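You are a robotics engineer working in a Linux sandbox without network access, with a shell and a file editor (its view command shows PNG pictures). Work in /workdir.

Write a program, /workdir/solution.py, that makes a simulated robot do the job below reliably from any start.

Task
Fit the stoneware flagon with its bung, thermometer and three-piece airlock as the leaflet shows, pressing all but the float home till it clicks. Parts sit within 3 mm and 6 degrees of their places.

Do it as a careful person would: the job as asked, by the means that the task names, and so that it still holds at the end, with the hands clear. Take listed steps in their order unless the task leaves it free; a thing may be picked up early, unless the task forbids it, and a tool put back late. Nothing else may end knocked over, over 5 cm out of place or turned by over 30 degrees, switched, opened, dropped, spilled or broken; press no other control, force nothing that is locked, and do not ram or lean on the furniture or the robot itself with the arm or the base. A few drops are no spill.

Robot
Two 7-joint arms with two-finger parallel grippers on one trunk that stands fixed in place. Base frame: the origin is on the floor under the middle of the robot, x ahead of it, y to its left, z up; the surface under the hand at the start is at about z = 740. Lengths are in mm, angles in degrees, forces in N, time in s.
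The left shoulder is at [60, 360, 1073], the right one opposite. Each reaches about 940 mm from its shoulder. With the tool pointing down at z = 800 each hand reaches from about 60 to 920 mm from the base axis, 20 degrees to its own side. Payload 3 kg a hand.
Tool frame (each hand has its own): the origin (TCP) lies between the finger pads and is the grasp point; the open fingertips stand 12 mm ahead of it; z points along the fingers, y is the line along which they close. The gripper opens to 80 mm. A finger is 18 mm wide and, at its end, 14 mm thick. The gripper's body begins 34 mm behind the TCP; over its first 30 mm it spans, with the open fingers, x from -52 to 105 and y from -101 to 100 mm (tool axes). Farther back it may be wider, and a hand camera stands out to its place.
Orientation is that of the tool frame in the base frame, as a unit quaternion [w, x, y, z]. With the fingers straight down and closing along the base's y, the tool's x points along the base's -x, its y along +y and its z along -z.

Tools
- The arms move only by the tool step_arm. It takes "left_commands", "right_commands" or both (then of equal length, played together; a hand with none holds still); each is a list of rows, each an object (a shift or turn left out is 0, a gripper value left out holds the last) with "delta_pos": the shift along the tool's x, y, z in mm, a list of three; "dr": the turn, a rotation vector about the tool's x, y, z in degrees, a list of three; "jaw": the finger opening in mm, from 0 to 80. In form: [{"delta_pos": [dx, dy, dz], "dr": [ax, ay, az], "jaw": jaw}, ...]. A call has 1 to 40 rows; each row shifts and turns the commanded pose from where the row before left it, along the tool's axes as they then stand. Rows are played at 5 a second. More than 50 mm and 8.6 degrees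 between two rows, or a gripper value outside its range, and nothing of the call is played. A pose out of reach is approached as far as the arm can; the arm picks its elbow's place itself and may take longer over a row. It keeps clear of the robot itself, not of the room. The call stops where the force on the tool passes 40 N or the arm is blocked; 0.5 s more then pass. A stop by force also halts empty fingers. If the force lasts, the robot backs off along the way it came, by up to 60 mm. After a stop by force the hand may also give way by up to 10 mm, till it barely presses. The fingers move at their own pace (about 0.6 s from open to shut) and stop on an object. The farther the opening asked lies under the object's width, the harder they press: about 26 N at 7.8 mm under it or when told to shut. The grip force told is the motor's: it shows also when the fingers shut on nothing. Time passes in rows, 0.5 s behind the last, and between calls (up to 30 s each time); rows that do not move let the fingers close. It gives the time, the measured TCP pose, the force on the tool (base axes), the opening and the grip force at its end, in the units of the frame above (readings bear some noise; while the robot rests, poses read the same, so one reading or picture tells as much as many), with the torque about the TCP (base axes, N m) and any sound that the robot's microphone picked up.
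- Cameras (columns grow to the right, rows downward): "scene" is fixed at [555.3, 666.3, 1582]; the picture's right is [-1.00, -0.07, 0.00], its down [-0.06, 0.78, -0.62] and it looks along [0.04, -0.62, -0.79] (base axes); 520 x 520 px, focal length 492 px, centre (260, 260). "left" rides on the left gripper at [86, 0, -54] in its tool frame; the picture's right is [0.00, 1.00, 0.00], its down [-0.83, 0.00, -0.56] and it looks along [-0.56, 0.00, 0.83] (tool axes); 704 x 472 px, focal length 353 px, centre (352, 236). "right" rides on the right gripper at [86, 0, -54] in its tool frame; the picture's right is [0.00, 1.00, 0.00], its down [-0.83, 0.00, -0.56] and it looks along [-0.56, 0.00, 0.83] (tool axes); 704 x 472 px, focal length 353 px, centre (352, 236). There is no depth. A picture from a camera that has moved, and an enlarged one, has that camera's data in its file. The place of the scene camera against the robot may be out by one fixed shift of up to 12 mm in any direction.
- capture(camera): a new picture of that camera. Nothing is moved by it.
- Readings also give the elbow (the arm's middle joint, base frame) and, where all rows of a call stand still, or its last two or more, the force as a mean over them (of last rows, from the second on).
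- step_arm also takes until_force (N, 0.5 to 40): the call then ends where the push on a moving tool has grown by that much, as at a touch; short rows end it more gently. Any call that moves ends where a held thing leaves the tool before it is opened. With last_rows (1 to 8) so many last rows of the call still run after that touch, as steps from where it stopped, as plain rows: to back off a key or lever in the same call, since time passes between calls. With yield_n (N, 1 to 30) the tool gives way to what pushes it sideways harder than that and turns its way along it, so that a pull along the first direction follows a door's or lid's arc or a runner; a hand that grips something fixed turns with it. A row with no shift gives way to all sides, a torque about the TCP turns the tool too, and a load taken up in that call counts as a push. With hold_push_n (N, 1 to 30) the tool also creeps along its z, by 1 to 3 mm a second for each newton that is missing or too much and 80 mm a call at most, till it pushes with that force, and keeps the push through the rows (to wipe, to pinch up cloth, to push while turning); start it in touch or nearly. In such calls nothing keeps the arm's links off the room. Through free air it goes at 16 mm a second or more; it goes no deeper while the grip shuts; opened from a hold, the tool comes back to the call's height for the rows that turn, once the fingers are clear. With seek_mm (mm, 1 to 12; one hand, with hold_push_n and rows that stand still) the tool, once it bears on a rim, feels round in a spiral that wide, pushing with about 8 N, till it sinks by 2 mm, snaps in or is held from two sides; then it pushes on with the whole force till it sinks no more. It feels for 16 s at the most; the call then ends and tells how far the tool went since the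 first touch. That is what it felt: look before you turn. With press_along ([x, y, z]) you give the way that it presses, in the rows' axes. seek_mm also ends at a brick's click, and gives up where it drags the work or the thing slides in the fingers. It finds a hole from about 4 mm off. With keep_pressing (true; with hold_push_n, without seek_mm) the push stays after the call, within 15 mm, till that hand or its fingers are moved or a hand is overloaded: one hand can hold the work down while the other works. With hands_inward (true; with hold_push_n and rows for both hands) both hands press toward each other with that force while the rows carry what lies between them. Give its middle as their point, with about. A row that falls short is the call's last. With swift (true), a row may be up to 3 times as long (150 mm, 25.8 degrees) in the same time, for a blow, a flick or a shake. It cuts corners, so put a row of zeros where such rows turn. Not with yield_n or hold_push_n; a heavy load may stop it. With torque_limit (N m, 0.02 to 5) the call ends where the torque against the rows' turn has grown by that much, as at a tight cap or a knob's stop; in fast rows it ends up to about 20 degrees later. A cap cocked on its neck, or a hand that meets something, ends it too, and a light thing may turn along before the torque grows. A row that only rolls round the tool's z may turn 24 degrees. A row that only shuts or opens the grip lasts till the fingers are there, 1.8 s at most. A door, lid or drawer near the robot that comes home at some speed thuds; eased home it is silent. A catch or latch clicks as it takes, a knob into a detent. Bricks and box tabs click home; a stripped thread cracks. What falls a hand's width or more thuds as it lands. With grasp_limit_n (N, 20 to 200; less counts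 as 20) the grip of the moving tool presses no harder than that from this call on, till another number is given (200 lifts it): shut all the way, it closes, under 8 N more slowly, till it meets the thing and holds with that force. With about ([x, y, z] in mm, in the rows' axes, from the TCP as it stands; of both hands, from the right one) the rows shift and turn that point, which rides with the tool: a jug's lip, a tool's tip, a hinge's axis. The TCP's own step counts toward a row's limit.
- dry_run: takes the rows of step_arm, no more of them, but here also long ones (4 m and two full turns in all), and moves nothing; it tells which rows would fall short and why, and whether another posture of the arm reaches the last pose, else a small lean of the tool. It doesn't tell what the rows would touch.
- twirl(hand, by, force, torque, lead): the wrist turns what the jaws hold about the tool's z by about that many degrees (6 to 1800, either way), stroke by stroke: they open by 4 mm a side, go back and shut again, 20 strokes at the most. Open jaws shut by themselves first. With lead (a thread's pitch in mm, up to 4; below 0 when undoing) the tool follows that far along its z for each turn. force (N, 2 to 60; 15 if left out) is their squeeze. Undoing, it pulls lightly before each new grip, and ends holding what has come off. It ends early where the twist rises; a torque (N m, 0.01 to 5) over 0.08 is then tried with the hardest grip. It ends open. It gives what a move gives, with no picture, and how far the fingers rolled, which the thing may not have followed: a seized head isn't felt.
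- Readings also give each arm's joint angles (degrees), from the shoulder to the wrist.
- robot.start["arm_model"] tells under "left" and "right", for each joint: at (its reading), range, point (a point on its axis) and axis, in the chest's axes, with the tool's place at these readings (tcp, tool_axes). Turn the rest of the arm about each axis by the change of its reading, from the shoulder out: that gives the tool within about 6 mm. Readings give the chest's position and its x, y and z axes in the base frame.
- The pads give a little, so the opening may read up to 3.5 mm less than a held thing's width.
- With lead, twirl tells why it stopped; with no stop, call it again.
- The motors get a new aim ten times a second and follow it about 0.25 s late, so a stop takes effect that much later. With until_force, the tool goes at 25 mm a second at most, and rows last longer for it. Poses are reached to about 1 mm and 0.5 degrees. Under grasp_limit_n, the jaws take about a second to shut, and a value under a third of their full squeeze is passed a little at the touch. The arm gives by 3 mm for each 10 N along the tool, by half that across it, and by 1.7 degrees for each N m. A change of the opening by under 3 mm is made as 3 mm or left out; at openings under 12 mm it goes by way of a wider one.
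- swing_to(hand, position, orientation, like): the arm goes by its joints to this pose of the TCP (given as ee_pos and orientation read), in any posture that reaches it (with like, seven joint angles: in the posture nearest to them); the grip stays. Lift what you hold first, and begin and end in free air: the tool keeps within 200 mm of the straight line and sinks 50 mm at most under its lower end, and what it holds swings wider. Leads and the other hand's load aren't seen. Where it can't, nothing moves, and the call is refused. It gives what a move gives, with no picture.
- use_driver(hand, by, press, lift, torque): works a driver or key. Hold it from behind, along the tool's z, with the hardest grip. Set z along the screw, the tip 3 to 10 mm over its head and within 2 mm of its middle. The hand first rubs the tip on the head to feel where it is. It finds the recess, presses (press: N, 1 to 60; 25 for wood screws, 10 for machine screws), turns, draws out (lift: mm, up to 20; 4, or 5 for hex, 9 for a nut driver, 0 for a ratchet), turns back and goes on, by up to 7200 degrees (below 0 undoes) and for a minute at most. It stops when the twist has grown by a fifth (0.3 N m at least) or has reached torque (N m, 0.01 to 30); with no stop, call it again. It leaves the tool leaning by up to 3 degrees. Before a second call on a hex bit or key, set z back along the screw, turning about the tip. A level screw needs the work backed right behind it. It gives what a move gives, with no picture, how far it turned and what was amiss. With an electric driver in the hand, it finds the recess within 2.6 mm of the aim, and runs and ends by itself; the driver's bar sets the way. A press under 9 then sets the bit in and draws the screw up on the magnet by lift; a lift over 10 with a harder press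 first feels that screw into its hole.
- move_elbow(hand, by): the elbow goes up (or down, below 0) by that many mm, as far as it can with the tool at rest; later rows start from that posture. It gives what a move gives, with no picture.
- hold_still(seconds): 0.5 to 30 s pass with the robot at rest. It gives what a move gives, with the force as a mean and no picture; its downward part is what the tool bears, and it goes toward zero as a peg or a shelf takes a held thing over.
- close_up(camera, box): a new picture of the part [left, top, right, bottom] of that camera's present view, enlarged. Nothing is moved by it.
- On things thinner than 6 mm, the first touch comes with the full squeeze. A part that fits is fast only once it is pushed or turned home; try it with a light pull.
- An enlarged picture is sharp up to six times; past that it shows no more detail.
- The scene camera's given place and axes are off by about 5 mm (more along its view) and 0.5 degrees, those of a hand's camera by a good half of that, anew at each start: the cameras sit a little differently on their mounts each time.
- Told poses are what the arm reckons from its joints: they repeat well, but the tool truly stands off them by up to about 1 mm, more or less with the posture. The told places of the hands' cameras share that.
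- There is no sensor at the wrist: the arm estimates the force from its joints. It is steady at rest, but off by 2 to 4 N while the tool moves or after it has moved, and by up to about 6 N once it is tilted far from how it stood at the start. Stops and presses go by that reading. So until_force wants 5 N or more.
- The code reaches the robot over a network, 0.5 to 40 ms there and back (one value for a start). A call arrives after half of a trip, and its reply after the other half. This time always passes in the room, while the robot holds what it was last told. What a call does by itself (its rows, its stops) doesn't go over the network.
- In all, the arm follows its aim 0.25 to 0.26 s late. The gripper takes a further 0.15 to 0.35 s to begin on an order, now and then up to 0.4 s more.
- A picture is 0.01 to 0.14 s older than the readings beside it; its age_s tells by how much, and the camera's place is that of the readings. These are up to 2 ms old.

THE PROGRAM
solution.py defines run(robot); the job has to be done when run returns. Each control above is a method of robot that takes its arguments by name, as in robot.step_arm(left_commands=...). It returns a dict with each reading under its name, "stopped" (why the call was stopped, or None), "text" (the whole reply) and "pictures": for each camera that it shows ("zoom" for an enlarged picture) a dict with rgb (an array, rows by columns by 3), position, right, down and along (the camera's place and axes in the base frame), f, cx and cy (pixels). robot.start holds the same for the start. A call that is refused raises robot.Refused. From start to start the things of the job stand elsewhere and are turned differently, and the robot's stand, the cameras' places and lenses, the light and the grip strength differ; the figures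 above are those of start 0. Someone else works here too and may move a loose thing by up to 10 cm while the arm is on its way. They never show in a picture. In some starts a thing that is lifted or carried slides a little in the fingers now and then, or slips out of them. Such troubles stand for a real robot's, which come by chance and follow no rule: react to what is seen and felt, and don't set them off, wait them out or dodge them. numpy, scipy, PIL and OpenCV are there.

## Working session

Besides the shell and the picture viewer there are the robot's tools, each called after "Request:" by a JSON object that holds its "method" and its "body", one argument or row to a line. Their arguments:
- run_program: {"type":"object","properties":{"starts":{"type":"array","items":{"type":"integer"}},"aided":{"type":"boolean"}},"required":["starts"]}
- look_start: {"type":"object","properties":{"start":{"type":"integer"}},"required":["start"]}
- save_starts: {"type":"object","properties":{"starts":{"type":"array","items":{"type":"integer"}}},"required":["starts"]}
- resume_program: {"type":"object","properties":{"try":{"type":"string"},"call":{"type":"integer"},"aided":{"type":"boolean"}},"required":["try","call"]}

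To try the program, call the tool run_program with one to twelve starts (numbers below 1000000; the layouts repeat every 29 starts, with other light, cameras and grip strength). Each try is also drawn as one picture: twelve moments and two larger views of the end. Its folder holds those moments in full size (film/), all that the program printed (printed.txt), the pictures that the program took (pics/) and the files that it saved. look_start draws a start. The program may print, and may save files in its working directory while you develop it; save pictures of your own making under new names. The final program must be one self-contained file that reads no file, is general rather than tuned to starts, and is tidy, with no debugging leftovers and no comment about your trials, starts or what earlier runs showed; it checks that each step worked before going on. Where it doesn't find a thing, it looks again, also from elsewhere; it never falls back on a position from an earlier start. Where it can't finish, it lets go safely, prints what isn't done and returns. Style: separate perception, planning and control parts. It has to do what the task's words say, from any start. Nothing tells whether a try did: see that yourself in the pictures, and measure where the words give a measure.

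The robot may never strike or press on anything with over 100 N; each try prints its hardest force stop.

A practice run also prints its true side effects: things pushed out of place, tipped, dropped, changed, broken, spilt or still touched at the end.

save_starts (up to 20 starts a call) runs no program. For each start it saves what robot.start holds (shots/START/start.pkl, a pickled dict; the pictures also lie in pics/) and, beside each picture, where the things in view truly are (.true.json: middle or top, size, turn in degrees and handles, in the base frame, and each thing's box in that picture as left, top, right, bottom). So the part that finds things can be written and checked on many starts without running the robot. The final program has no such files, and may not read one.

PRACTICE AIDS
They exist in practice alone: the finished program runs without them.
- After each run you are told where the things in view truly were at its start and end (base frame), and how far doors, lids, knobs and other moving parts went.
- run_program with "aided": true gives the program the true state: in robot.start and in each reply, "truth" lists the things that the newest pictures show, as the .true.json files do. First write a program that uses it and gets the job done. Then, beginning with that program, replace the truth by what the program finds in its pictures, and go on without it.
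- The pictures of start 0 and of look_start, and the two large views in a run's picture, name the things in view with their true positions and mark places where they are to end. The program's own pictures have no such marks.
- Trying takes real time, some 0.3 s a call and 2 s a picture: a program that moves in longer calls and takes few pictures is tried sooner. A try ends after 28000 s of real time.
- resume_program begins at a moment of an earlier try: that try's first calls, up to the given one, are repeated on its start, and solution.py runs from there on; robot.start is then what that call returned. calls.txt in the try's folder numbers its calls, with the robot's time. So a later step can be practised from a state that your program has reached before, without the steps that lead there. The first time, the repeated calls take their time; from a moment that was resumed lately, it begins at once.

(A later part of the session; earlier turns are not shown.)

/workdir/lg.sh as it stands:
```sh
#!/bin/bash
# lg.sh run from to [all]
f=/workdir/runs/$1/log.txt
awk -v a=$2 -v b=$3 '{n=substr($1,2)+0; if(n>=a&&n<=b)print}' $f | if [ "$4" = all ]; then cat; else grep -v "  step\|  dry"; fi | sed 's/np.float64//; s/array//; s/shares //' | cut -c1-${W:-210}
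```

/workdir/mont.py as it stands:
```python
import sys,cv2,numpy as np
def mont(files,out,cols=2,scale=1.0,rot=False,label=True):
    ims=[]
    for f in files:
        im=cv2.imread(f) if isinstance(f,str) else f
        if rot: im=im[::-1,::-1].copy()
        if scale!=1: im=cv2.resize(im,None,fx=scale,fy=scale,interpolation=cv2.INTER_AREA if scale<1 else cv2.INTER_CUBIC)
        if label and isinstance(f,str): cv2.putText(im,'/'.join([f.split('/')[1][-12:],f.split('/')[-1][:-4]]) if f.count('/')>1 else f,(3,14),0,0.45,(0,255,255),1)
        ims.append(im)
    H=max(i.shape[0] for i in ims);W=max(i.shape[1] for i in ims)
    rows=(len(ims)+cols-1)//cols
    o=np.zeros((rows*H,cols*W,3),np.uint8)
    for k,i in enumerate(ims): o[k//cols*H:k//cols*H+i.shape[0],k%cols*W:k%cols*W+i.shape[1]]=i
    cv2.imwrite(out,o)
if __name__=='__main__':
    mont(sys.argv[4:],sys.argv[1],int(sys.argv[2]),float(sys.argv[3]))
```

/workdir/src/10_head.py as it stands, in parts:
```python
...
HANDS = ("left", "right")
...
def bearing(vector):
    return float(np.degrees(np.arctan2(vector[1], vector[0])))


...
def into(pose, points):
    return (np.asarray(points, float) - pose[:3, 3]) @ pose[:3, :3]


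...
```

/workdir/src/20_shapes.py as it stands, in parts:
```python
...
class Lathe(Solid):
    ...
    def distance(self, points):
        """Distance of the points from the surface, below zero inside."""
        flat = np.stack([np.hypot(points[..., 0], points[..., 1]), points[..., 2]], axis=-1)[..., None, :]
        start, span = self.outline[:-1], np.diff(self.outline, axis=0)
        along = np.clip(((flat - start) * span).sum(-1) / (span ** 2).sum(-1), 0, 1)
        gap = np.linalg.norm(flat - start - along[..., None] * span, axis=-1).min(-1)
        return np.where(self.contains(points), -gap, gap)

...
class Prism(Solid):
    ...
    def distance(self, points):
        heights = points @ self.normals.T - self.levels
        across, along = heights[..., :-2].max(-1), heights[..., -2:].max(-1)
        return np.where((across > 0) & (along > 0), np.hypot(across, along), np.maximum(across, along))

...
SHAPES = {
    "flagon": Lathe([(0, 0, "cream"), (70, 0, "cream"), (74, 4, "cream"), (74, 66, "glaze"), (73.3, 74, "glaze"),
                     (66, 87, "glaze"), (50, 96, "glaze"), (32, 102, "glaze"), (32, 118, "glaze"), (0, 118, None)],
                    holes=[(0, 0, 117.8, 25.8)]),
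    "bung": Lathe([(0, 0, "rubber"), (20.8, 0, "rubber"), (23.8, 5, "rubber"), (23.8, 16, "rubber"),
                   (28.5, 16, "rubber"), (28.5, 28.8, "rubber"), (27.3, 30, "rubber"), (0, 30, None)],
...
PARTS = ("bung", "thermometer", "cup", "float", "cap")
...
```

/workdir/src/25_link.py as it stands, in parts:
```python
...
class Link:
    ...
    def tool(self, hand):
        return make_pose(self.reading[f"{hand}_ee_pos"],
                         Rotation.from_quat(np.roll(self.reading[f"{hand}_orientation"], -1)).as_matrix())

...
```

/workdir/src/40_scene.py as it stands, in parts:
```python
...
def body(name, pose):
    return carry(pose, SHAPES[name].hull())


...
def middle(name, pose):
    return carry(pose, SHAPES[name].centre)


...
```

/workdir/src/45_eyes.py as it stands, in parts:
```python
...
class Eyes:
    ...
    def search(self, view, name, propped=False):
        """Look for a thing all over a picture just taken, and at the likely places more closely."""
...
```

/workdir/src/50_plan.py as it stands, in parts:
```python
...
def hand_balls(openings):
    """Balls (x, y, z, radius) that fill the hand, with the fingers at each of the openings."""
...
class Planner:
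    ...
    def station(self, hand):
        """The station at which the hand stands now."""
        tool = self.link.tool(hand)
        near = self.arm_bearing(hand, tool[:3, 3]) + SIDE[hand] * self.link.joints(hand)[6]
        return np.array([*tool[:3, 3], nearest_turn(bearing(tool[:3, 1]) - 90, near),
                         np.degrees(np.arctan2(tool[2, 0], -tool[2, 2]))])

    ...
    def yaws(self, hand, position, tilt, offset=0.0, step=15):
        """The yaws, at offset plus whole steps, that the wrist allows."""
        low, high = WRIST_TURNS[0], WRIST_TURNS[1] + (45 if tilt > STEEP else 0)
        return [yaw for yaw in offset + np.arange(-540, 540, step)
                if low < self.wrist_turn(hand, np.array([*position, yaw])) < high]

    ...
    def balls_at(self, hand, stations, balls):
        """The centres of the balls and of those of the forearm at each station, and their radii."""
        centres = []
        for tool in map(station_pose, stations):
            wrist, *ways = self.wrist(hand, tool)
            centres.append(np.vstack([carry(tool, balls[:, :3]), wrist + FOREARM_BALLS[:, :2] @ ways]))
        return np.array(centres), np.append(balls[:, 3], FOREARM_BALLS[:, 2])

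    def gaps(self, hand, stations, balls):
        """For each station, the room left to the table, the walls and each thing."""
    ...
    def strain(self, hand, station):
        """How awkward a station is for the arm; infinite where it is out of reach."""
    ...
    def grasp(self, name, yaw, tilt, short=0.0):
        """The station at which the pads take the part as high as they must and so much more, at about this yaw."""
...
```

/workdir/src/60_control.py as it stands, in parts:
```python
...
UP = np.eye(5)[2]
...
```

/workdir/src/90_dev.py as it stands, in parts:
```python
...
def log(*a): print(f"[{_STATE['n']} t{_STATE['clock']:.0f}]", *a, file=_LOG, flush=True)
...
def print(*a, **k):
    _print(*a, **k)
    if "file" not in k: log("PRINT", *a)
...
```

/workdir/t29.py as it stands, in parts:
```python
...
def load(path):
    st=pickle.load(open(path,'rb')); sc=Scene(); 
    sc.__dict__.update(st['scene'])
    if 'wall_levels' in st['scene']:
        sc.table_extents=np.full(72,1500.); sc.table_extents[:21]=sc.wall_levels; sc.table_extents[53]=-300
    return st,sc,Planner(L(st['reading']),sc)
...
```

View /workdir/runs/038_start74/film.png

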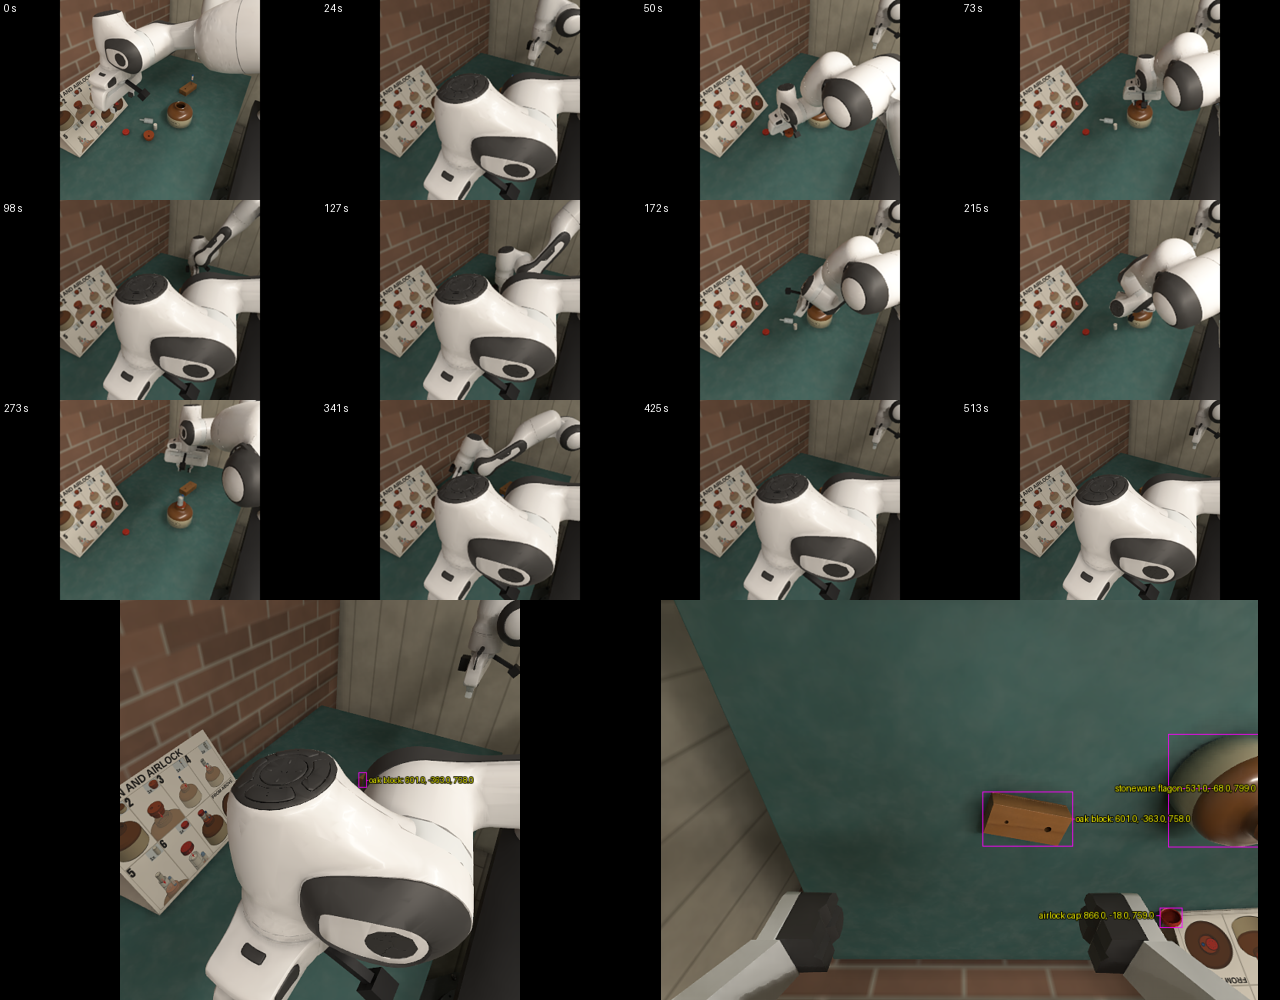

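```bash
cd /workdir && grep -n "search cap\|confirm cap\|PLAN sweep\|PLAN pick.*np\.\|search leaflet" runs/038_start74/log.txt | cut -c1-220 | tail -42; cat > t47.py <<'EOF'
import re,glob,numpy as np
for d in sorted(glob.glob('runs/0[23]*_start*')):
    try: L=open(d+'/log.txt').read().splitlines()
    except: continue
    for i,l in enumerate(L):
        if 'held thing left' in l and ' step ' in l:
            pos=np.array(re.search(r'step \w \d+ \[(.*?)\]',l)[1].split(),float)
            name=[x for x in L[:i] if 'ATTEMPT' in x][-1].split()[-1]
            end=None
            for m in L[i:]:
                k=re.search(r'(search|find_at_seat) '+name+r'.* n \d+ \[(.*?)\] ERR \[(.*?)\] tilt \S+/(\S+)',m)
                if k: end=np.array(k[2].split(),float)-np.array(k[3].split(),float); t=k[4]; break
            print(d[5:],name,'height',round(pos[2]-740),'->',None if end is None else (round(np.hypot(*(end-pos)[:2])),round(end[2]),t))
EOF
python3 t47.py
```

```text
8:[12 t12] search leaflet True shares [0.8, 0.0] n 87 [962.2 206.2 828.3]  
12:[16 t12] search cap False shares [0.64, 0.33, 0.39, 0.7, 0.69, 0.4] n 212 [738.3 171.3 746.5] ERR [-4.7 -0.7 -0.5] tilt 180.0/0 
24:[30 t27] search cap True shares [0.97, 0.58, 0.58, 0.97, 0.12, 0.21] n 216 [744.1 171.4 746.5] ERR [ 1.1 -0.6 -0.5] tilt 180.0/0 
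30:[33 t32] PLAN pick_to_fit ('bung', False) (np.float64(1.7), 'left', array([611.6, 135.1, 770.5, -30. ,   0. ]), 'theta', 0, 'short', 0) 2.2s
84:[83 t87] PLAN pick_to_fit ('thermometer', False) (np.float64(1.4), 'right', array([ 591.8, -397.4,  836.5,   30. ,    0. ]), 'theta', 1, 'short', 0) 0.7s
154:[147 t161] PLAN pick_to_fit ('cup', False) (np.float64(5.2), 'left', array([ 667.3,   41. ,  756.5, -159.9,   30. ]), 'theta', -60, 'short', 0) 0.6s
210:[200 t230] PLAN pick_to_fit ('float', False) (np.float64(1.6), 'left', array([614.7,  63.8, 778. , -75. ,   0. ]), 'theta', 0, 'short', 0) 1.4s
252:[239 t280] PLAN pick_to_fit ('cap', False) (np.float64(1.7), 'left', array([744.9, 172.3, 753.5, -60. ,   0. ]), 'theta', 0, 'short', 0) 0.7s
258:[246 t291] confirm cap True shares [0.93, 0.9] n 513 [742.6 172.2 746.5] ERR [-0.4  0.2 -0.5] tilt 0.0/0 
260:[248 t296] confirm cap True shares [0.94, 0.76] n 516 [743.1 172.  746.6] ERR [ 0.1 -0.  -0.4] tilt 0.0/0 
262:[250 t298] confirm cap True shares [0.94, 0.59] n 515 [742.9 172.4 746.5] ERR [-0.1  0.4 -0.5] tilt 0.1/0 
279:[262 t312] search cap True shares [0.32, 0.81, 0.14, 0.35, 0.34, 0.13] n 200 [862.7 -17.5 757.6] ERR [-3.3  0.5 -1.4] tilt 89.8/90 
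286:[264 t318] PLAN sweep ('cap',) None 2.5s
292:[268 t323] search cap True shares [0.87, 0.35, 0.57, 0.22, 0.21, 0.58] n 195 [867.9 -17.8 759.5] ERR [1.9 0.2 0.5] tilt 89.4/90 
298:[269 t326] PLAN sweep ('cap',) None 2.2s
304:[273 t332] search cap True shares [0.77, 0.15, 0.3, 0.34, 0.14] n 211 [863.5 -14.  759.2] ERR [-2.5  4.   0.2] tilt 89.9/90 
307:[275 t336] PLAN pick_to_fit ('cap', False) (np.float64(15.5), 'right', array([855.5, -17.1, 761.8,  21.1, -28. ]), 'theta', 62, 'short', 0) 0.4s
312:[281 t347] confirm cap True shares [0.38, 0.93] n 213 [866.8 -18.1 759.7] ERR [ 0.8 -0.1  0.7] tilt 89.2/90 
322:[284 t355] PLAN sweep ('cap',) None 2.3s
328:[288 t361] search cap True shares [0.34, 0.85, 0.39, 0.18, 0.18, 0.31] n 213 [867.1 -18.2 758.4] ERR [ 1.1 -0.2 -0.6] tilt 89.8/90 
334:[289 t365] PLAN sweep ('cap',) None 2.3s
345:[299 t378] search cap False shares [0.17] n 213 [ 529.4 -104.1  920.5] ERR [-336.6  -86.1  161.5] tilt 82.8/90 
350:[305 t388] search cap True shares [0.84, 0.29, 0.24, 0.13, 0.12, 0.22] n 214 [864.4 -17.3 758.2] ERR [-1.6  0.7 -0.8] tilt 90.0/90 
357:[307 t394] PLAN sweep ('cap',) None 2.7s
364:[312 t402] search cap True shares [0.38, 0.88, 0.21, 0.45, 0.39, 0.18] n 216 [867.  -18.4 759.4] ERR [ 1.  -0.4  0.4] tilt 89.6/90 
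371:[314 t408] PLAN sweep ('cap',) None 2.3s
385:[328 t432] search cap True shares [0.85, 0.21, 0.31, 0.3, 0.22] n 199 [867.7 -17.3 759.7] ERR [1.7 0.7 0.7] tilt 90.5/90 
390:[330 t439] PLAN pick_to_fit ('cap', True) (np.float64(17.2), 'right', array([859.6, -20.4, 766.3,  21.1, -29. ]), 'theta', 61, 'short', 4) 0.4s
395:[336 t450] confirm cap True shares [0.38, 0.96] n 214 [866.6 -18.  759.7] ERR [ 0.6 -0.   0.7] tilt 89.0/90 
406:[340 t459] PLAN sweep ('cap',) None 2.3s
412:[344 t468] search cap True shares [0.29, 0.87, 0.22, 0.11, 0.08, 0.21] n 213 [866.9 -18.9 759.2] ERR [ 0.9 -0.9  0.2] tilt 90.0/90 
419:[346 t476] PLAN sweep ('cap',) None 2.3s
425:[350 t481] search cap True shares [0.76, 0.26, 0.33, 0.13, 0.13, 0.33] n 147 [861.2 -16.9 758.9] ERR [-4.8  1.1 -0.1] tilt 89.4/90 
431:[351 t485] PLAN sweep ('cap',) None 2.2s
437:[355 t490] search cap True shares [0.86, 0.35, 0.55, 0.21, 0.21, 0.55] n 195 [867.9 -17.9 759.1] ERR [1.9 0.1 0.1] tilt 89.4/90 
443:[356 t493] PLAN sweep ('cap',) None 2.1s
449:[360 t499] search cap True shares [0.87, 0.14, 0.3, 0.29, 0.15] n 213 [864.1 -14.6 758.4] ERR [-1.9  3.4 -0.6] tilt 90.0/90 
455:[361 t503] PLAN sweep ('cap',) None 2.3s
461:[365 t509] search cap True shares [0.34, 0.84, 0.18, 0.35, 0.41, 0.18] n 213 [867.5 -17.6 758. ] ERR [ 1.5  0.4 -1. ] tilt 89.8/90 
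467:[366 t513] PLAN sweep ('cap',) None 2.1s
024_start12 thermometer height 144 -> (6, 800, '6')
024_start12 thermometer height 142 -> (4, 800, '6')
024_start15 cup height 171 -> (25, 756, '90')
024_start15 cup height 241 -> (150, 756, '90')
024_start15 cup height 180 -> (85, 770, '114')
028_start15 cap height 259 -> (241, 747, '0')
028_start15 cap height 224 -> (89, 747, '0')
030_start16 cap height 216 -> (3, 746, '180')
030_start8 thermometer height 143 -> (1, 800, '3')
030_start8 thermometer height 143 -> (2, 800, '5')
031_start16 cap height 254 -> (187, 759, '90')
031_start16 cap height 223 -> (37, 746, '180')
031_start16 cap height 224 -> (82, 747, '0')
031_start17 thermometer height 214 -> (80, 746, '90')
034_start31 cup height 192 -> (134, 756, '90')
034_start34 thermometer height 141 -> (6, 800, '6')
034_start41 cap height 211 -> (505, 65, '90')
035_start35 thermometer height 142 -> (6, 800, '6')
035_start35 cap height 166 -> (27, 747, '0')
036_start42 bung height 64 -> (0, 755, '0')
036_start43 cup height 49 -> (19, 756, '90')
036_start58 thermometer height 144 -> (1, 800, '2')
036_start62 cup height 138 -> (19, 756, '90')
036_start64 cup height 254 -> (135, 756, '90')
038_start74 cap height 210 -> (227, 759, '90')
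038_start76 cap height 335 -> (498, 19, '90')
```

```bash
cd /workdir; for r in 038_start70 038_start73; do echo == $r; python3 sm.py $r | cut -c1-260; grep -B7 -A6 "did not arrive" runs/$r/log.txt | cut -c1-260; done; echo; grep -l "flagon has moved\|GONE flagon" runs/0[23]*/log.txt; grep -h "GONE" runs/03*/log.txt | awk '{print $4}' | sort | uniq -c
```

```text
== 038_start70
038_start70 
  bung@30 fit:l y-45 t0 θ0 place:l y-30 t0 θ0 +snap h4 seat0.94 
  therm@77 fit:r y60 t-15 θ-15 place:r y60 t-15 θ-15 +snap h4 seat0.74 
  cup@131 fit:r y197 t0 θ90 place:r y-90 t90 θ90 +snap h10 seat0.73 
  float@227 fit:l y-60 t0 θ0 place:l y-90 t1 θ1 s17 h3 seat0.96 
  cap@271 fit:r y75 t0 θ0 place:r y75 t0 θ0 «the right hand did not arrive (None)» 
  cap@296 place:r y-15 t0 θ0 s6 h3 seat0.97 
  cap@335 tamp:l y-60 t-20 θ-20 +snap h0 seat0.79 «All parts are fitted.»
[289 t348] PLAN place_held ('right',) (np.float64(5.3), 'right', array([679.5,  62.7, 927.1,  75. ,   0.4]), 'theta', 0, 'short', 0.0) 0.6s
[290 t351]   step r 9 [470.   90.6 951.3] F [-0.1  0.1  0.3] w 36.9 J [ 25  20  24 112 -11  50 -20] el [ 207 -254 1345] 
[291 t354]   step r 13 [ 687.8   98.4 1070.8] F [-1.1  1.4  0.9] w 36.9 J [ 33  58  11  28 -10  94 -37] el [ 313 -178 1171] 
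[292 t355]   move_elbow r [ 33  58  11  28 -10  94 -37]
[294 t355] confirm flagon True shares [0.76] n 421 [681.8  74.8 799. ] ERR [-0.2 -0.2  0. ] tilt 0.0/0 holes 84.5 true 84.0 ERR [-0.2 -0.2  0. ] tilt 0.0/0
[295 t355] measure_hold cap True shares [0.99, 0.99, 0.99, 0.68, 0.99, 0.99, 0.18, 0.96] n 469 [ 688.3   97.5 1063.9] ERR [ 0.3 -0.5  0.9] tilt 0.7/1 pad [ 0.1  0.3 11.1] tip [ 0.2 -0.1 14.1] tilt 0.4 roll 0.4
[296 t357]   step r 3 [ 685.2   78.1 1072.5] F [ 0.4  0.7 -0.1] w 36.9 J [ 35  70   2   6  -2 105 -40] el [ 325 -172 1106] 
[296 t357] PRINT cap: the right hand did not arrive (None)
[296 t357] ATTEMPT cap
[297 t357]   dry 5 right hand would fall short: row 1, 2 (row 1: the arm is stretched; short by 5.0 mm and 0.0 degrees; another posture of the arm reaches the last pose)
[298 t357]   dry 5 right hand would fall short: row 3, 4, 5 (row 3: joint 4 at its end (1 is at the shoulder); short by 21.0 mm and 0.0 degrees; another posture of the arm reaches the last pose)
[299 t357]   dry 5 right hand would fall short: row 1, 2, 3, 4, 5 (row 1: joint 4 at its end (1 is at the shoulder); short by 20.0 mm and 29.0 degrees; another posture of the arm reaches the last pose)
[300 t357]   dry 5 right hand would fall short: row 1, 2 (row 1: the arm is stretched; short by 9.0 mm and 6.0 degrees; another posture of the arm reaches the last pose)
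[301 t357]   dry 5 right hand would fall short: row 3, 4, 5 (row 3: joint 4 at its end (1 is at the shoulder); short by 34.0 mm and 0.0 degrees; another posture of the arm reaches the last pose)
== 038_start73
038_start73 
  bung@29 fit:l y-135 t-15 θ-15 place:l y-45 t-15 θ-15 +snap h4 seat0.93 
  therm@79 fit:l y-60 t-28 θ-30 place:l y-60 t-30 θ-30 +snap h4 seat0.92 
  cup@130 fit:r y-55 t30 θ-61 «the right hand did not arrive (stopped in row 3 (right hand): the force on the tool changed by as much as was asked; the commanded pose now lies on the row's line, as far along as the tool got)» 
  cup@143 fit:r y125 t-15 θ75 hold0.55@162 place:r y165 t75 θ75 hold0.58@172 +snap h4 seat0.73 
  float@201 fit:l y-30 t0 θ0 place:l y-30 t2 θ1 s17 h3 seat0.52 
  cap@242 fit:l y-105 t-15 θ-15 place:l y-30 t-15 θ-15 +snap h4 seat0.95 «All parts are fitted.»
[136 t159]   move_elbow r [ 7 35  2 97 29 65 46]
[137 t161]   step r 3 [ 665.8 -197.7  875.7] F [-0.2  0.1  1.5] w 52.1 J [ 7 35  2 97 29 65 46] el [ 308 -329 1283] 
[139 t161] confirm cup True shares [0.89, 0.68] n 254 [ 625.6 -145.6  755.7] ERR [ 0.6 -0.6 -0.3] tilt 89.6/90 
[140 t162]   step r 3 [ 639.  -163.7  875.2] F [-0.4 -2.2 -0.3] w 52.1 J [  9  32   3 103  30  61  48] el [ 293 -318 1298] 
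[141 t166]   step r 4 [ 637.7 -163.2  799.6] F [-1.3 -2.7  1.1] w 52.1 J [  9  40   4 102  31  55  45] el [ 322 -312 1262] 
[142 t166] confirm cup True shares [0.97, 0.6] n 246 [ 625.4 -145.4  755.4] ERR [ 0.4 -0.4 -0.6] tilt 90.3/90 
[143 t168]   step r 3 [ 638.1 -163.3  765.8] F [-1.3 -2.8  0.9] w 52.1 J [  9  44   4 100  31  52  43] el [ 335 -310 1241] ["stopped in row 3 (right hand): the force on the tool changed by as much as was asked; the commanded pose now lies on the row's line, as
[143 t168] PRINT cup: the right hand did not arrive (stopped in row 3 (right hand): the force on the tool changed by as much as was asked; the commanded pose now lies on the row's line, as far along as the tool got)
[143 t168] ATTEMPT cup
[144 t171]   step r 8 [ 639.3 -164.2  948.9] F [ 0.8 -1.7 -1.6] w 52.1 J [  9  26   3 102  28  69  52] el [ 268 -324 1322] 
[145 t174]   step r 16 [ 379.9 -470.2 1100.2] F [-1.6  0.7  0.6] w 52.1 J [ -3 -41 -14 150 -10  70 -10] el [ -87 -373 1365] 
[146 t176]   step r 3 [ 380.1 -470.  1100.3] F [ 0.5 -0.4  0.3] w 80.0 J [ -3 -41 -14 150 -10  70 -10] el [ -86 -373 1365] 
[147 t176]   dry 14 every row is in reach
[147 t176] PLAN pick_to_fit ('cup', False) (np.float64(4.0), 'right', array([ 636.9, -161.6,  758.2,  125.3,  -15. ]), 'theta', 75, 'short', 0) 0.9s

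      3 bung
     11 cap
      3 cup
      2 float
```

```bash
cd /workdir && ls runs/038_start74 | grep state | tail -14 | head -6; cat > t48.py <<'EOF'
from t29 import *
st,sc,pl=load('runs/038_start74/state0281_cap.pkl')
name='cap'; part=sc.poses.get(name,sc.lost.get(name)); sc.poses[name]=part
print(middle(name,part), part[:3,2], 'leaflet gap',SHAPES['leaflet'].distance(into(sc.poses['leaflet'],body(name,part))).min(), into(sc.poses['leaflet'],middle(name,part)))
balls=hand_balls([58]); names=['table','wall']+list({**sc.lost,**sc.poses})
for hand in HANDS:
  for tilt in (-35,-25,-15,0,15,30,45,55):
    for yaw in pl.yaws(hand,part[:3,3],tilt,bearing(part[:3,2]),180):
        s=pl.grasp(name,yaw,tilt); g=pl.gaps(hand,[s],balls)[0]
        if g.min()>-12: print(hand,s.round(),names[g.argmin()],round(g.min(),1),'strain',round(pl.strain(hand,s),1))
EOF
timeout 200 python3 t48.py
```

```text
state0258_cap.pkl
state0264_cap.pkl
state0269_cap.pkl
state0281_cap.pkl
state0284_cap.pkl
state0289_cap.pkl
[866.84 -18.07 759.65] [0.93 0.36 0.01] leaflet gap 0.17402647597141652 [216.22 -97.39  19.64]
left [872. -16. 762.  21. -35.] leaflet -0.3 strain inf
left [872. -16. 762.  21. -25.] leaflet -0.3 strain inf
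left [872. -16. 763.  21. -15.] leaflet 0.4 strain inf
left [ 872.  -16.  762. -159.   30.] leaflet -4.9 strain inf
left [ 872.  -16.  762. -159.   45.] flagon -6.3 strain inf
left [ 872.  -16.  761. -159.   55.] flagon -11.6 strain inf
right [872. -16. 762.  21. -25.] cup -3.3 strain inf
right [872. -16. 763.  21. -15.] leaflet 0.4 strain inf
right [872. -16. 761. 201.  55.] leaflet 1.7 strain inf
```

```bash
cd /workdir && ./lg.sh 038_start70 146 215 | grep -v "dry\|elbow" | sed 's/ J \[.*el \[[^]]*\]//; s/\[0\.[0-9, .]*\] n/n/' | grep -v "  step" | cut -c1-220 | head -40; cat > t49.py <<'EOF'
from t29 import *
st,sc,pl=load('runs/038_start73/state0143_cup.pkl')
names=['table','wall']+list({**sc.lost,**sc.poses}); s=pl.station('right'); print(s)
balls=hand_balls([52])
for dz in (0,-4,-8): print(dict(zip(names,pl.gaps('right',[s+dz*UP],balls)[0].round())))
print(middle('block',sc.poses['block']), bearing(sc.poses['block'][:3,0]))
EOF
timeout 100 python3 t49.py
```

```text
[146 t168] confirm cup True n 286 [ 819.6 -219.8  756.9] ERR [-0.4 -0.8  0.9] tilt 89.8/90 
[150 t172] measure_hold cup True n 269 [ 819.8 -219.6  786.6] ERR [-0.2 -0.6  0.6] tilt 90.1/90 pad [-0.6  0.1 55.7] tip [-55.7   0.    3.7] tilt 90.0 roll 0.1
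[151 t172] PLAN place_held ('right',) ((3.3), 'right', ([680.9,  59.2, 899.7, -90. ,  90. ]), 'theta', 90, 'short', 0) 0.7s
[160 t196] confirm flagon True n 183 [682.2  77.1 799. ] ERR [1.2 2.1 0. ] tilt 0.0/0 holes 84.8 true 84.0 ERR [1.2 2.1 0. ] tilt 0.0/0
[161 t196] measure_hold cup True n 271 [681.9 -90.2 899.5] ERR [-0.1 -0.2  0.5] tilt 29.8/30 pad [-0.9 -0.  55.9] tip [-55.9   0.    4.1] tilt 89.8 roll -0.1
[166 t202] measure_hold cup True n 264 [680.9  64.7 931.4] ERR [ 0.9 -0.3  0.4] tilt 1.3/0 pad [-0.6  0.3 56. ] tip [-56.    0.2   2.4] tilt 91.3 roll 0.1
[170 t207] SUNK -0.5
[172 t208] measure_hold cup True n 267 [680.5  66.2 922.3] ERR [ 0.5 -0.8  0.3] tilt 0.2/1 pad [-0.8  0.1 55.7] tip [-55.7   0.1   2.6] tilt 91.2 roll 0.1
[176 t212] SUNK -0.5
[178 t214] measure_hold cup True n 263 [681.3  65.8 922.6] ERR [ 0.3 -0.2  0.6] tilt 0.3/1 pad [-0.7  0.4 55.9] tip [-55.9   0.4   2.5] tilt 91.3 roll 0.1
[182 t218] SUNK 0.9
[184 t219] measure_hold cup True n 264 [680.9  63.5 923.2] ERR [ 0.9 -0.5  0.2] tilt 0.1/1 pad [-0.8  0.4 55.6] tip [-55.6   0.3   2.5] tilt 91.3 roll 0.1
[188 t224] SUNK -0.8
[190 t225] measure_hold cup True n 267 [680.2  66.2 921.9] ERR [ 0.2 -0.8 -0.1] tilt 0.0/1 pad [-0.5  0.2 55.8] tip [-55.8  -0.    2.1] tilt 91.5 roll 0.2
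[194 t229] SUNK -0.6
[196 t230] measure_hold cup True n 267 [682.2  65.1 922.3] ERR [0.2 0.1 0.3] tilt 0.1/1 pad [-1.1  0.2 55.8] tip [-55.8   0.1   2.6] tilt 91.5 roll 0.1
[200 t235] SUNK -0.1
[202 t236] measure_hold cup True n 264 [678.9  65.  922.9] ERR [-0.1  0.  -0.1] tilt 0.1/1 pad [-0.5  0.1 56.1] tip [-56.1  -0.    2. ] tilt 91.5 roll 0.1
[206 t241] SUNK 6.4
[207 t243] SUNK 26.4
[208 t243] measure_hold cup True n 260 [680.9  62.3 884.8] ERR [ 0.9 -0.7  0.8] tilt 0.2/1 pad [-0.6 -0.1 55.7] tip [-55.7  -0.3   2. ] tilt 91.7 roll 0.2
[208 t243] SUNK 26.1
[ 638.1  -163.3   765.8   -54.15   29.69]
{'table': np.float64(11.0), 'wall': np.float64(295.0), 'leaflet': np.float64(297.0), 'flagon': np.float64(139.0), 'block': np.float64(7.0), 'cap': np.float64(528.0), 'cup': np.float64(10.0), 'float': np.float64(375.0), 'bung': np.float64(204.0), 'thermometer': np.float64(177.0)}
{'table': np.float64(7.0), 'wall': np.float64(295.0), 'leaflet': np.float64(297.0), 'flagon': np.float64(139.0), 'block': np.float64(5.0), 'cap': np.float64(527.0), 'cup': np.float64(10.0), 'float': np.float64(375.0), 'bung': np.float64(205.0), 'thermometer': np.float64(178.0)}
{'table': np.float64(3.0), 'wall': np.float64(295.0), 'leaflet': np.float64(298.0), 'flagon': np.float64(138.0), 'block': np.float64(1.0), 'cap': np.float64(527.0), 'cup': np.float64(10.0), 'float': np.float64(374.0), 'bung': np.float64(206.0), 'thermometer': np.float64(179.0)}
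[726.41 -92.22 757.94] -94.36738035462582
```

```bash
cd /workdir && sed -n 20,60p dev.py; cat > t50.py <<'EOF'
from dev import *
import re
rows=[]
for d in sorted(glob.glob('runs/03[1-8]_*')):
    name=None;k=0
    for l in open(d+'/log.txt'):
        if 'ATTEMPT' in l: name=l.split()[-1]
        if 'PLAN place_held' in l: k=0
        m=re.search(r'^\[(\d+) .*confirm flagon (\w+) shares \[(.*?)\] n (\d+).*?ERR \[(.*?)\]',l)
        if m:
            v=pickle.load(open(f'{d}/v{int(m[1]):04d}.pkl','rb')); tool=v['tool']; e=np.array(m[5].split(),float)
            tilt=np.degrees(np.arctan2(tool[2,0],-tool[2,2])); fw=np.cross(tool[:3,1],Z)
            rows.append((name,min(k,1),tilt,m[2]=='True',float(m[3]),int(m[4]),e@fw,e@tool[:3,1],d[5:])); k+=1
for name in PARTS:
  for k in (0,1):
    for lo,hi in ((-90,-20),(-20,30),(30,100)):
        r=[x for x in rows if x[0]==name and x[1]==k and lo<x[2]<=hi]
        if not r: continue
        a=np.array([x[3:8] for x in r],float); ok=a[a[:,0]>0]
        print(name,k,(lo,hi),len(r),'ok',len(ok),'share',a[:,1].min(),a[:,1].mean().round(2),'n',a[:,2].min(),'along',ok[:,3].mean().round(2),ok[:,3].std().round(2),'across',ok[:,4].mean().round(2),ok[:,4].std().round(2))
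print([(x[8],round(x[6],1),round(x[7],1)) for x in rows if x[2]>30])
EOF
timeout 300 python3 t50.py | sed 's/np.float64//g'; cat >> t49.py <<'EOF'
c,r=pl.balls_at('right',[s],balls); d=SHAPES['block'].distance(into(sc.poses['block'],c[0]))-r; i=d.argsort()[:3]; print(balls[i],d[i], into(sc.poses['block'],c[0][i]))
EOF
python3 t49.py | tail -6
```

```text
    return make_pose(c-R@Z*t['size'][2]/2,R)
MOUNTS=pickle.load(open('/workdir/v/mounts.pkl','rb'))
def cview(s,h,pr,pic,G):
    T=make_pose(*pr); return View(pic,T@MOUNTS[s,h]@inverse(T)@told(pic),G)

def load_view(path):
    d=pickle.load(open(path,'rb'))
    rgb=cv2.imdecode(d['png'],1)
    v=View(dict(rgb=rgb,f=d['f'],cx=d['centre'][0]+.5,cy=d['centre'][1]+.5),d['pose'],d['gains'],finger_solids(d['tool'],d['opening']))
    return d,v
bung 0 (-20, 30) 51 ok 50 share 0.03 0.48 n 198.0 along 0.07 0.65 across 0.12 0.57
bung 1 (-20, 30) 50 ok 50 share 0.34 0.6 n 155.0 along 0.2 0.55 across 0.07 0.54
thermometer 0 (-90, -20) 13 ok 13 share 0.65 0.87 n 211.0 along 0.46 0.72 across -0.04 0.68
thermometer 0 (-20, 30) 41 ok 41 share 0.72 0.93 n 222.0 along 0.27 0.61 across 0.08 0.53
thermometer 0 (30, 100) 2 ok 2 share 0.81 0.82 n 248.0 along -0.29 0.04 across 0.41 0.02
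thermometer 1 (-90, -20) 9 ok 9 share 0.72 0.91 n 184.0 along 0.78 0.84 across 0.15 0.65
thermometer 1 (-20, 30) 42 ok 42 share 0.67 0.91 n 209.0 along 0.47 0.6 across 0.09 0.51
cup 0 (-90, -20) 24 ok 24 share 0.68 0.78 n 142.0 along 0.58 0.8 across -0.1 0.57
cup 0 (-20, 30) 2 ok 2 share 0.9 0.9 n 210.0 along 0.66 0.0 across 0.14 0.0
cup 0 (30, 100) 24 ok 24 share 0.6 0.76 n 180.0 along -0.41 1.29 across 0.06 0.73
float 0 (-90, -20) 3 ok 3 share 0.73 0.74 n 334.0 along 0.22 0.5 across -0.38 0.45
float 0 (-20, 30) 49 ok 49 share 0.68 0.77 n 364.0 along 0.23 0.77 across 0.01 0.61
float 1 (-90, -20) 3 ok 3 share 0.68 0.72 n 320.0 along 0.35 0.48 across -0.21 0.45
float 1 (-20, 30) 46 ok 46 share 0.66 0.73 n 285.0 along 0.29 0.62 across -0.01 0.57
cap 0 (-90, -20) 7 ok 7 share 0.67 0.72 n 308.0 along 0.03 0.66 across -0.05 0.4
cap 0 (-20, 30) 44 ok 44 share 0.62 0.73 n 347.0 along 0.25 0.62 across 0.17 0.74
cap 1 (-90, -20) 3 ok 3 share 0.66 0.73 n 339.0 along 0.65 0.36 across 0.38 0.24
cap 1 (-20, 30) 44 ok 44 share 0.66 0.74 n 221.0 along 0.3 0.54 across 0.1 0.58
[('031_start10', (0.4), (1.0)), ('031_start12', (2.2), (0.5)), ('031_start13', (-1.4), (0.7)), ('031_start17', (-0.2), (0.4)), ('031_start17', (-0.3), (0.4)), ('031_start3', (0.4), (-1.3)), ('033_start29', (1.6), (0.1)), ('033_start30', (-0.6), (0.5)), ('034_start33', (-2.0), (0.1)), ('034_start37', (-0.1), (0.7)), ('034_start39', (0.6), (0.2)), ('034_start41', (0.4), (-0.2)), ('035_start39', (1.3), (-0.3)), ('036_start42', (0.9), (-0.3)), ('036_start44', (0.2), (-0.3)), ('036_start47', (-0.6), (-0.5)), ('036_start58', (-3.5), (-0.8)), ('036_start59', (-1.0), (0.2)), ('036_start61', (-0.9), (0.6)), ('036_start62', (-1.0), (0.7)), ('038_start66', (-0.3), (-1.9)), ('038_start68', (-1.5), (-0.2)), ('038_start70', (-2.1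), (1.2)), ('038_start71', (-0.1), (-0.3)), ('038_start73', (-0.6), (1.1)), ('038_start76', (-2.0), (0.0))]
[726.41 -92.22 757.94] -94.36738035462582
[[ -9.  47. -16.   0.]
 [ -9.  52. -27.   0.]
 [ -9.  43. -27.   0.]] [6.59 8.89 8.95] [[ 59.26 -36.59  35.33]
 [ 60.18 -29.26  44.89]
 [ 65.99 -36.13  44.89]]
```

```bash
cd /workdir && f=$(grep -l "confirm flagon False" runs/03*/log.txt); echo $f; grep -n "flagon" $f | cut -c1-200 | head -12; python3 sm.py $(basename $(dirname $f)) | cut -c1-200
```

```text
runs/034_start39/log.txt
9:[13 t12] search flagon True shares [0.6] n 337 [ 694.4 -137.   799. ] ERR [-0.6  1.  -0. ] tilt 0.0/0 
73:[76 t91] confirm flagon False shares [0.03] n 231 [ 698.4 -138.3  799. ] ERR [84.4 11.7  0. ] tilt 0.0/0 
74:[76 t91] forget flagon
75:[77 t91] search flagon True shares [0.59] n 221 [ 613.9 -150.1  799. ] ERR [-0.1 -0.1 -0. ] tilt 0.0/0 
76:[78 t91] confirm flagon True shares [0.66] n 221 [ 613.9 -150.1  799. ] ERR [-0.1 -0.1 -0. ] tilt 0.0/0 
83:[86 t96] confirm flagon True shares [0.46] n 231 [ 613.9 -150.   799. ] ERR [-0.1 -0.   0. ] tilt 0.0/0 
86:[89 t100] confirm flagon True shares [0.41] n 162 [ 614.1 -150.3  799. ] ERR [ 0.1 -0.3 -0. ] tilt 0.0/0 
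135:[137 t148] confirm flagon True shares [0.97] n 246 [ 614.1 -150.   799. ] ERR [0.1 1.  0. ] tilt 0.0/0 holes 15.1 true 15.0 ERR [0.1 1.  0. ] tilt 0.0/0
139:[141 t152] confirm flagon True shares [0.98] n 246 [ 614.1 -149.9  799. ] ERR [0.1 1.1 0. ] tilt 0.0/0 holes 15.2 true 15.0 ERR [0.1 1.1 0. ] tilt 0.0/0
195:[196 t231] confirm flagon True shares [0.73] n 202 [ 613.9 -151.6  799. ] ERR [-0.1 -0.6 -0. ] tilt 0.0/0 holes 15.1 true 15.0 ERR [-0.1 -0.6 -0. ] tilt 0.0/0
267:[263 t321] confirm flagon True shares [0.82] n 429 [ 614.8 -150.5  799. ] ERR [0.8 0.5 0. ] tilt 0.0/0 holes 15.1 true 15.0 ERR [0.8 0.5 0. ] tilt 0.0/0
271:[267 t324] confirm flagon True shares [0.7] n 286 [ 614.8 -150.6  799. ] ERR [0.8 0.4 0. ] tilt 0.0/0 holes 15.5 true 15.0 ERR [0.8 0.4 0. ] tilt 0.0/0
034_start39 ERR-search-float@21=735 ERR-search-cup@34=29 
  bung@39 fit:r y-30 t-15 θ-15 GONE-cup@45 «the right hand did not arrive (stopped in row 5 (right hand): the force on the tool changed by as much as was asked; the commanded pose now lies on the row'
  bung@51 fit:r y75 t15 θ15 place:r y75 t15 θ15 no-flagon@76 place:r y75 t15 θ15 +snap h5 seat1.0 
  therm@110 fit:r y15 t-15 θ-16 place:r y60 t-16 θ-16 +snap h4 seat0.81 
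  cup@160 ERR-search-cup@172=29 fit:r y-6 t0 θ90 place:r y-120 t90 θ90 +snap h4 seat0.72 
  float@224 fit:l y0 t30 θ-60 GONE-float@234 «the float is not where it was» 
  float@236 fit:r y15 t0 θ0 place:r y15 t2 θ2 s17 h3 seat0.91 
  cap@279 fit:l y0 t0 θ0 place:l y0 t0 θ0 +snap h4 seat0.98 «All parts are fitted.»
```

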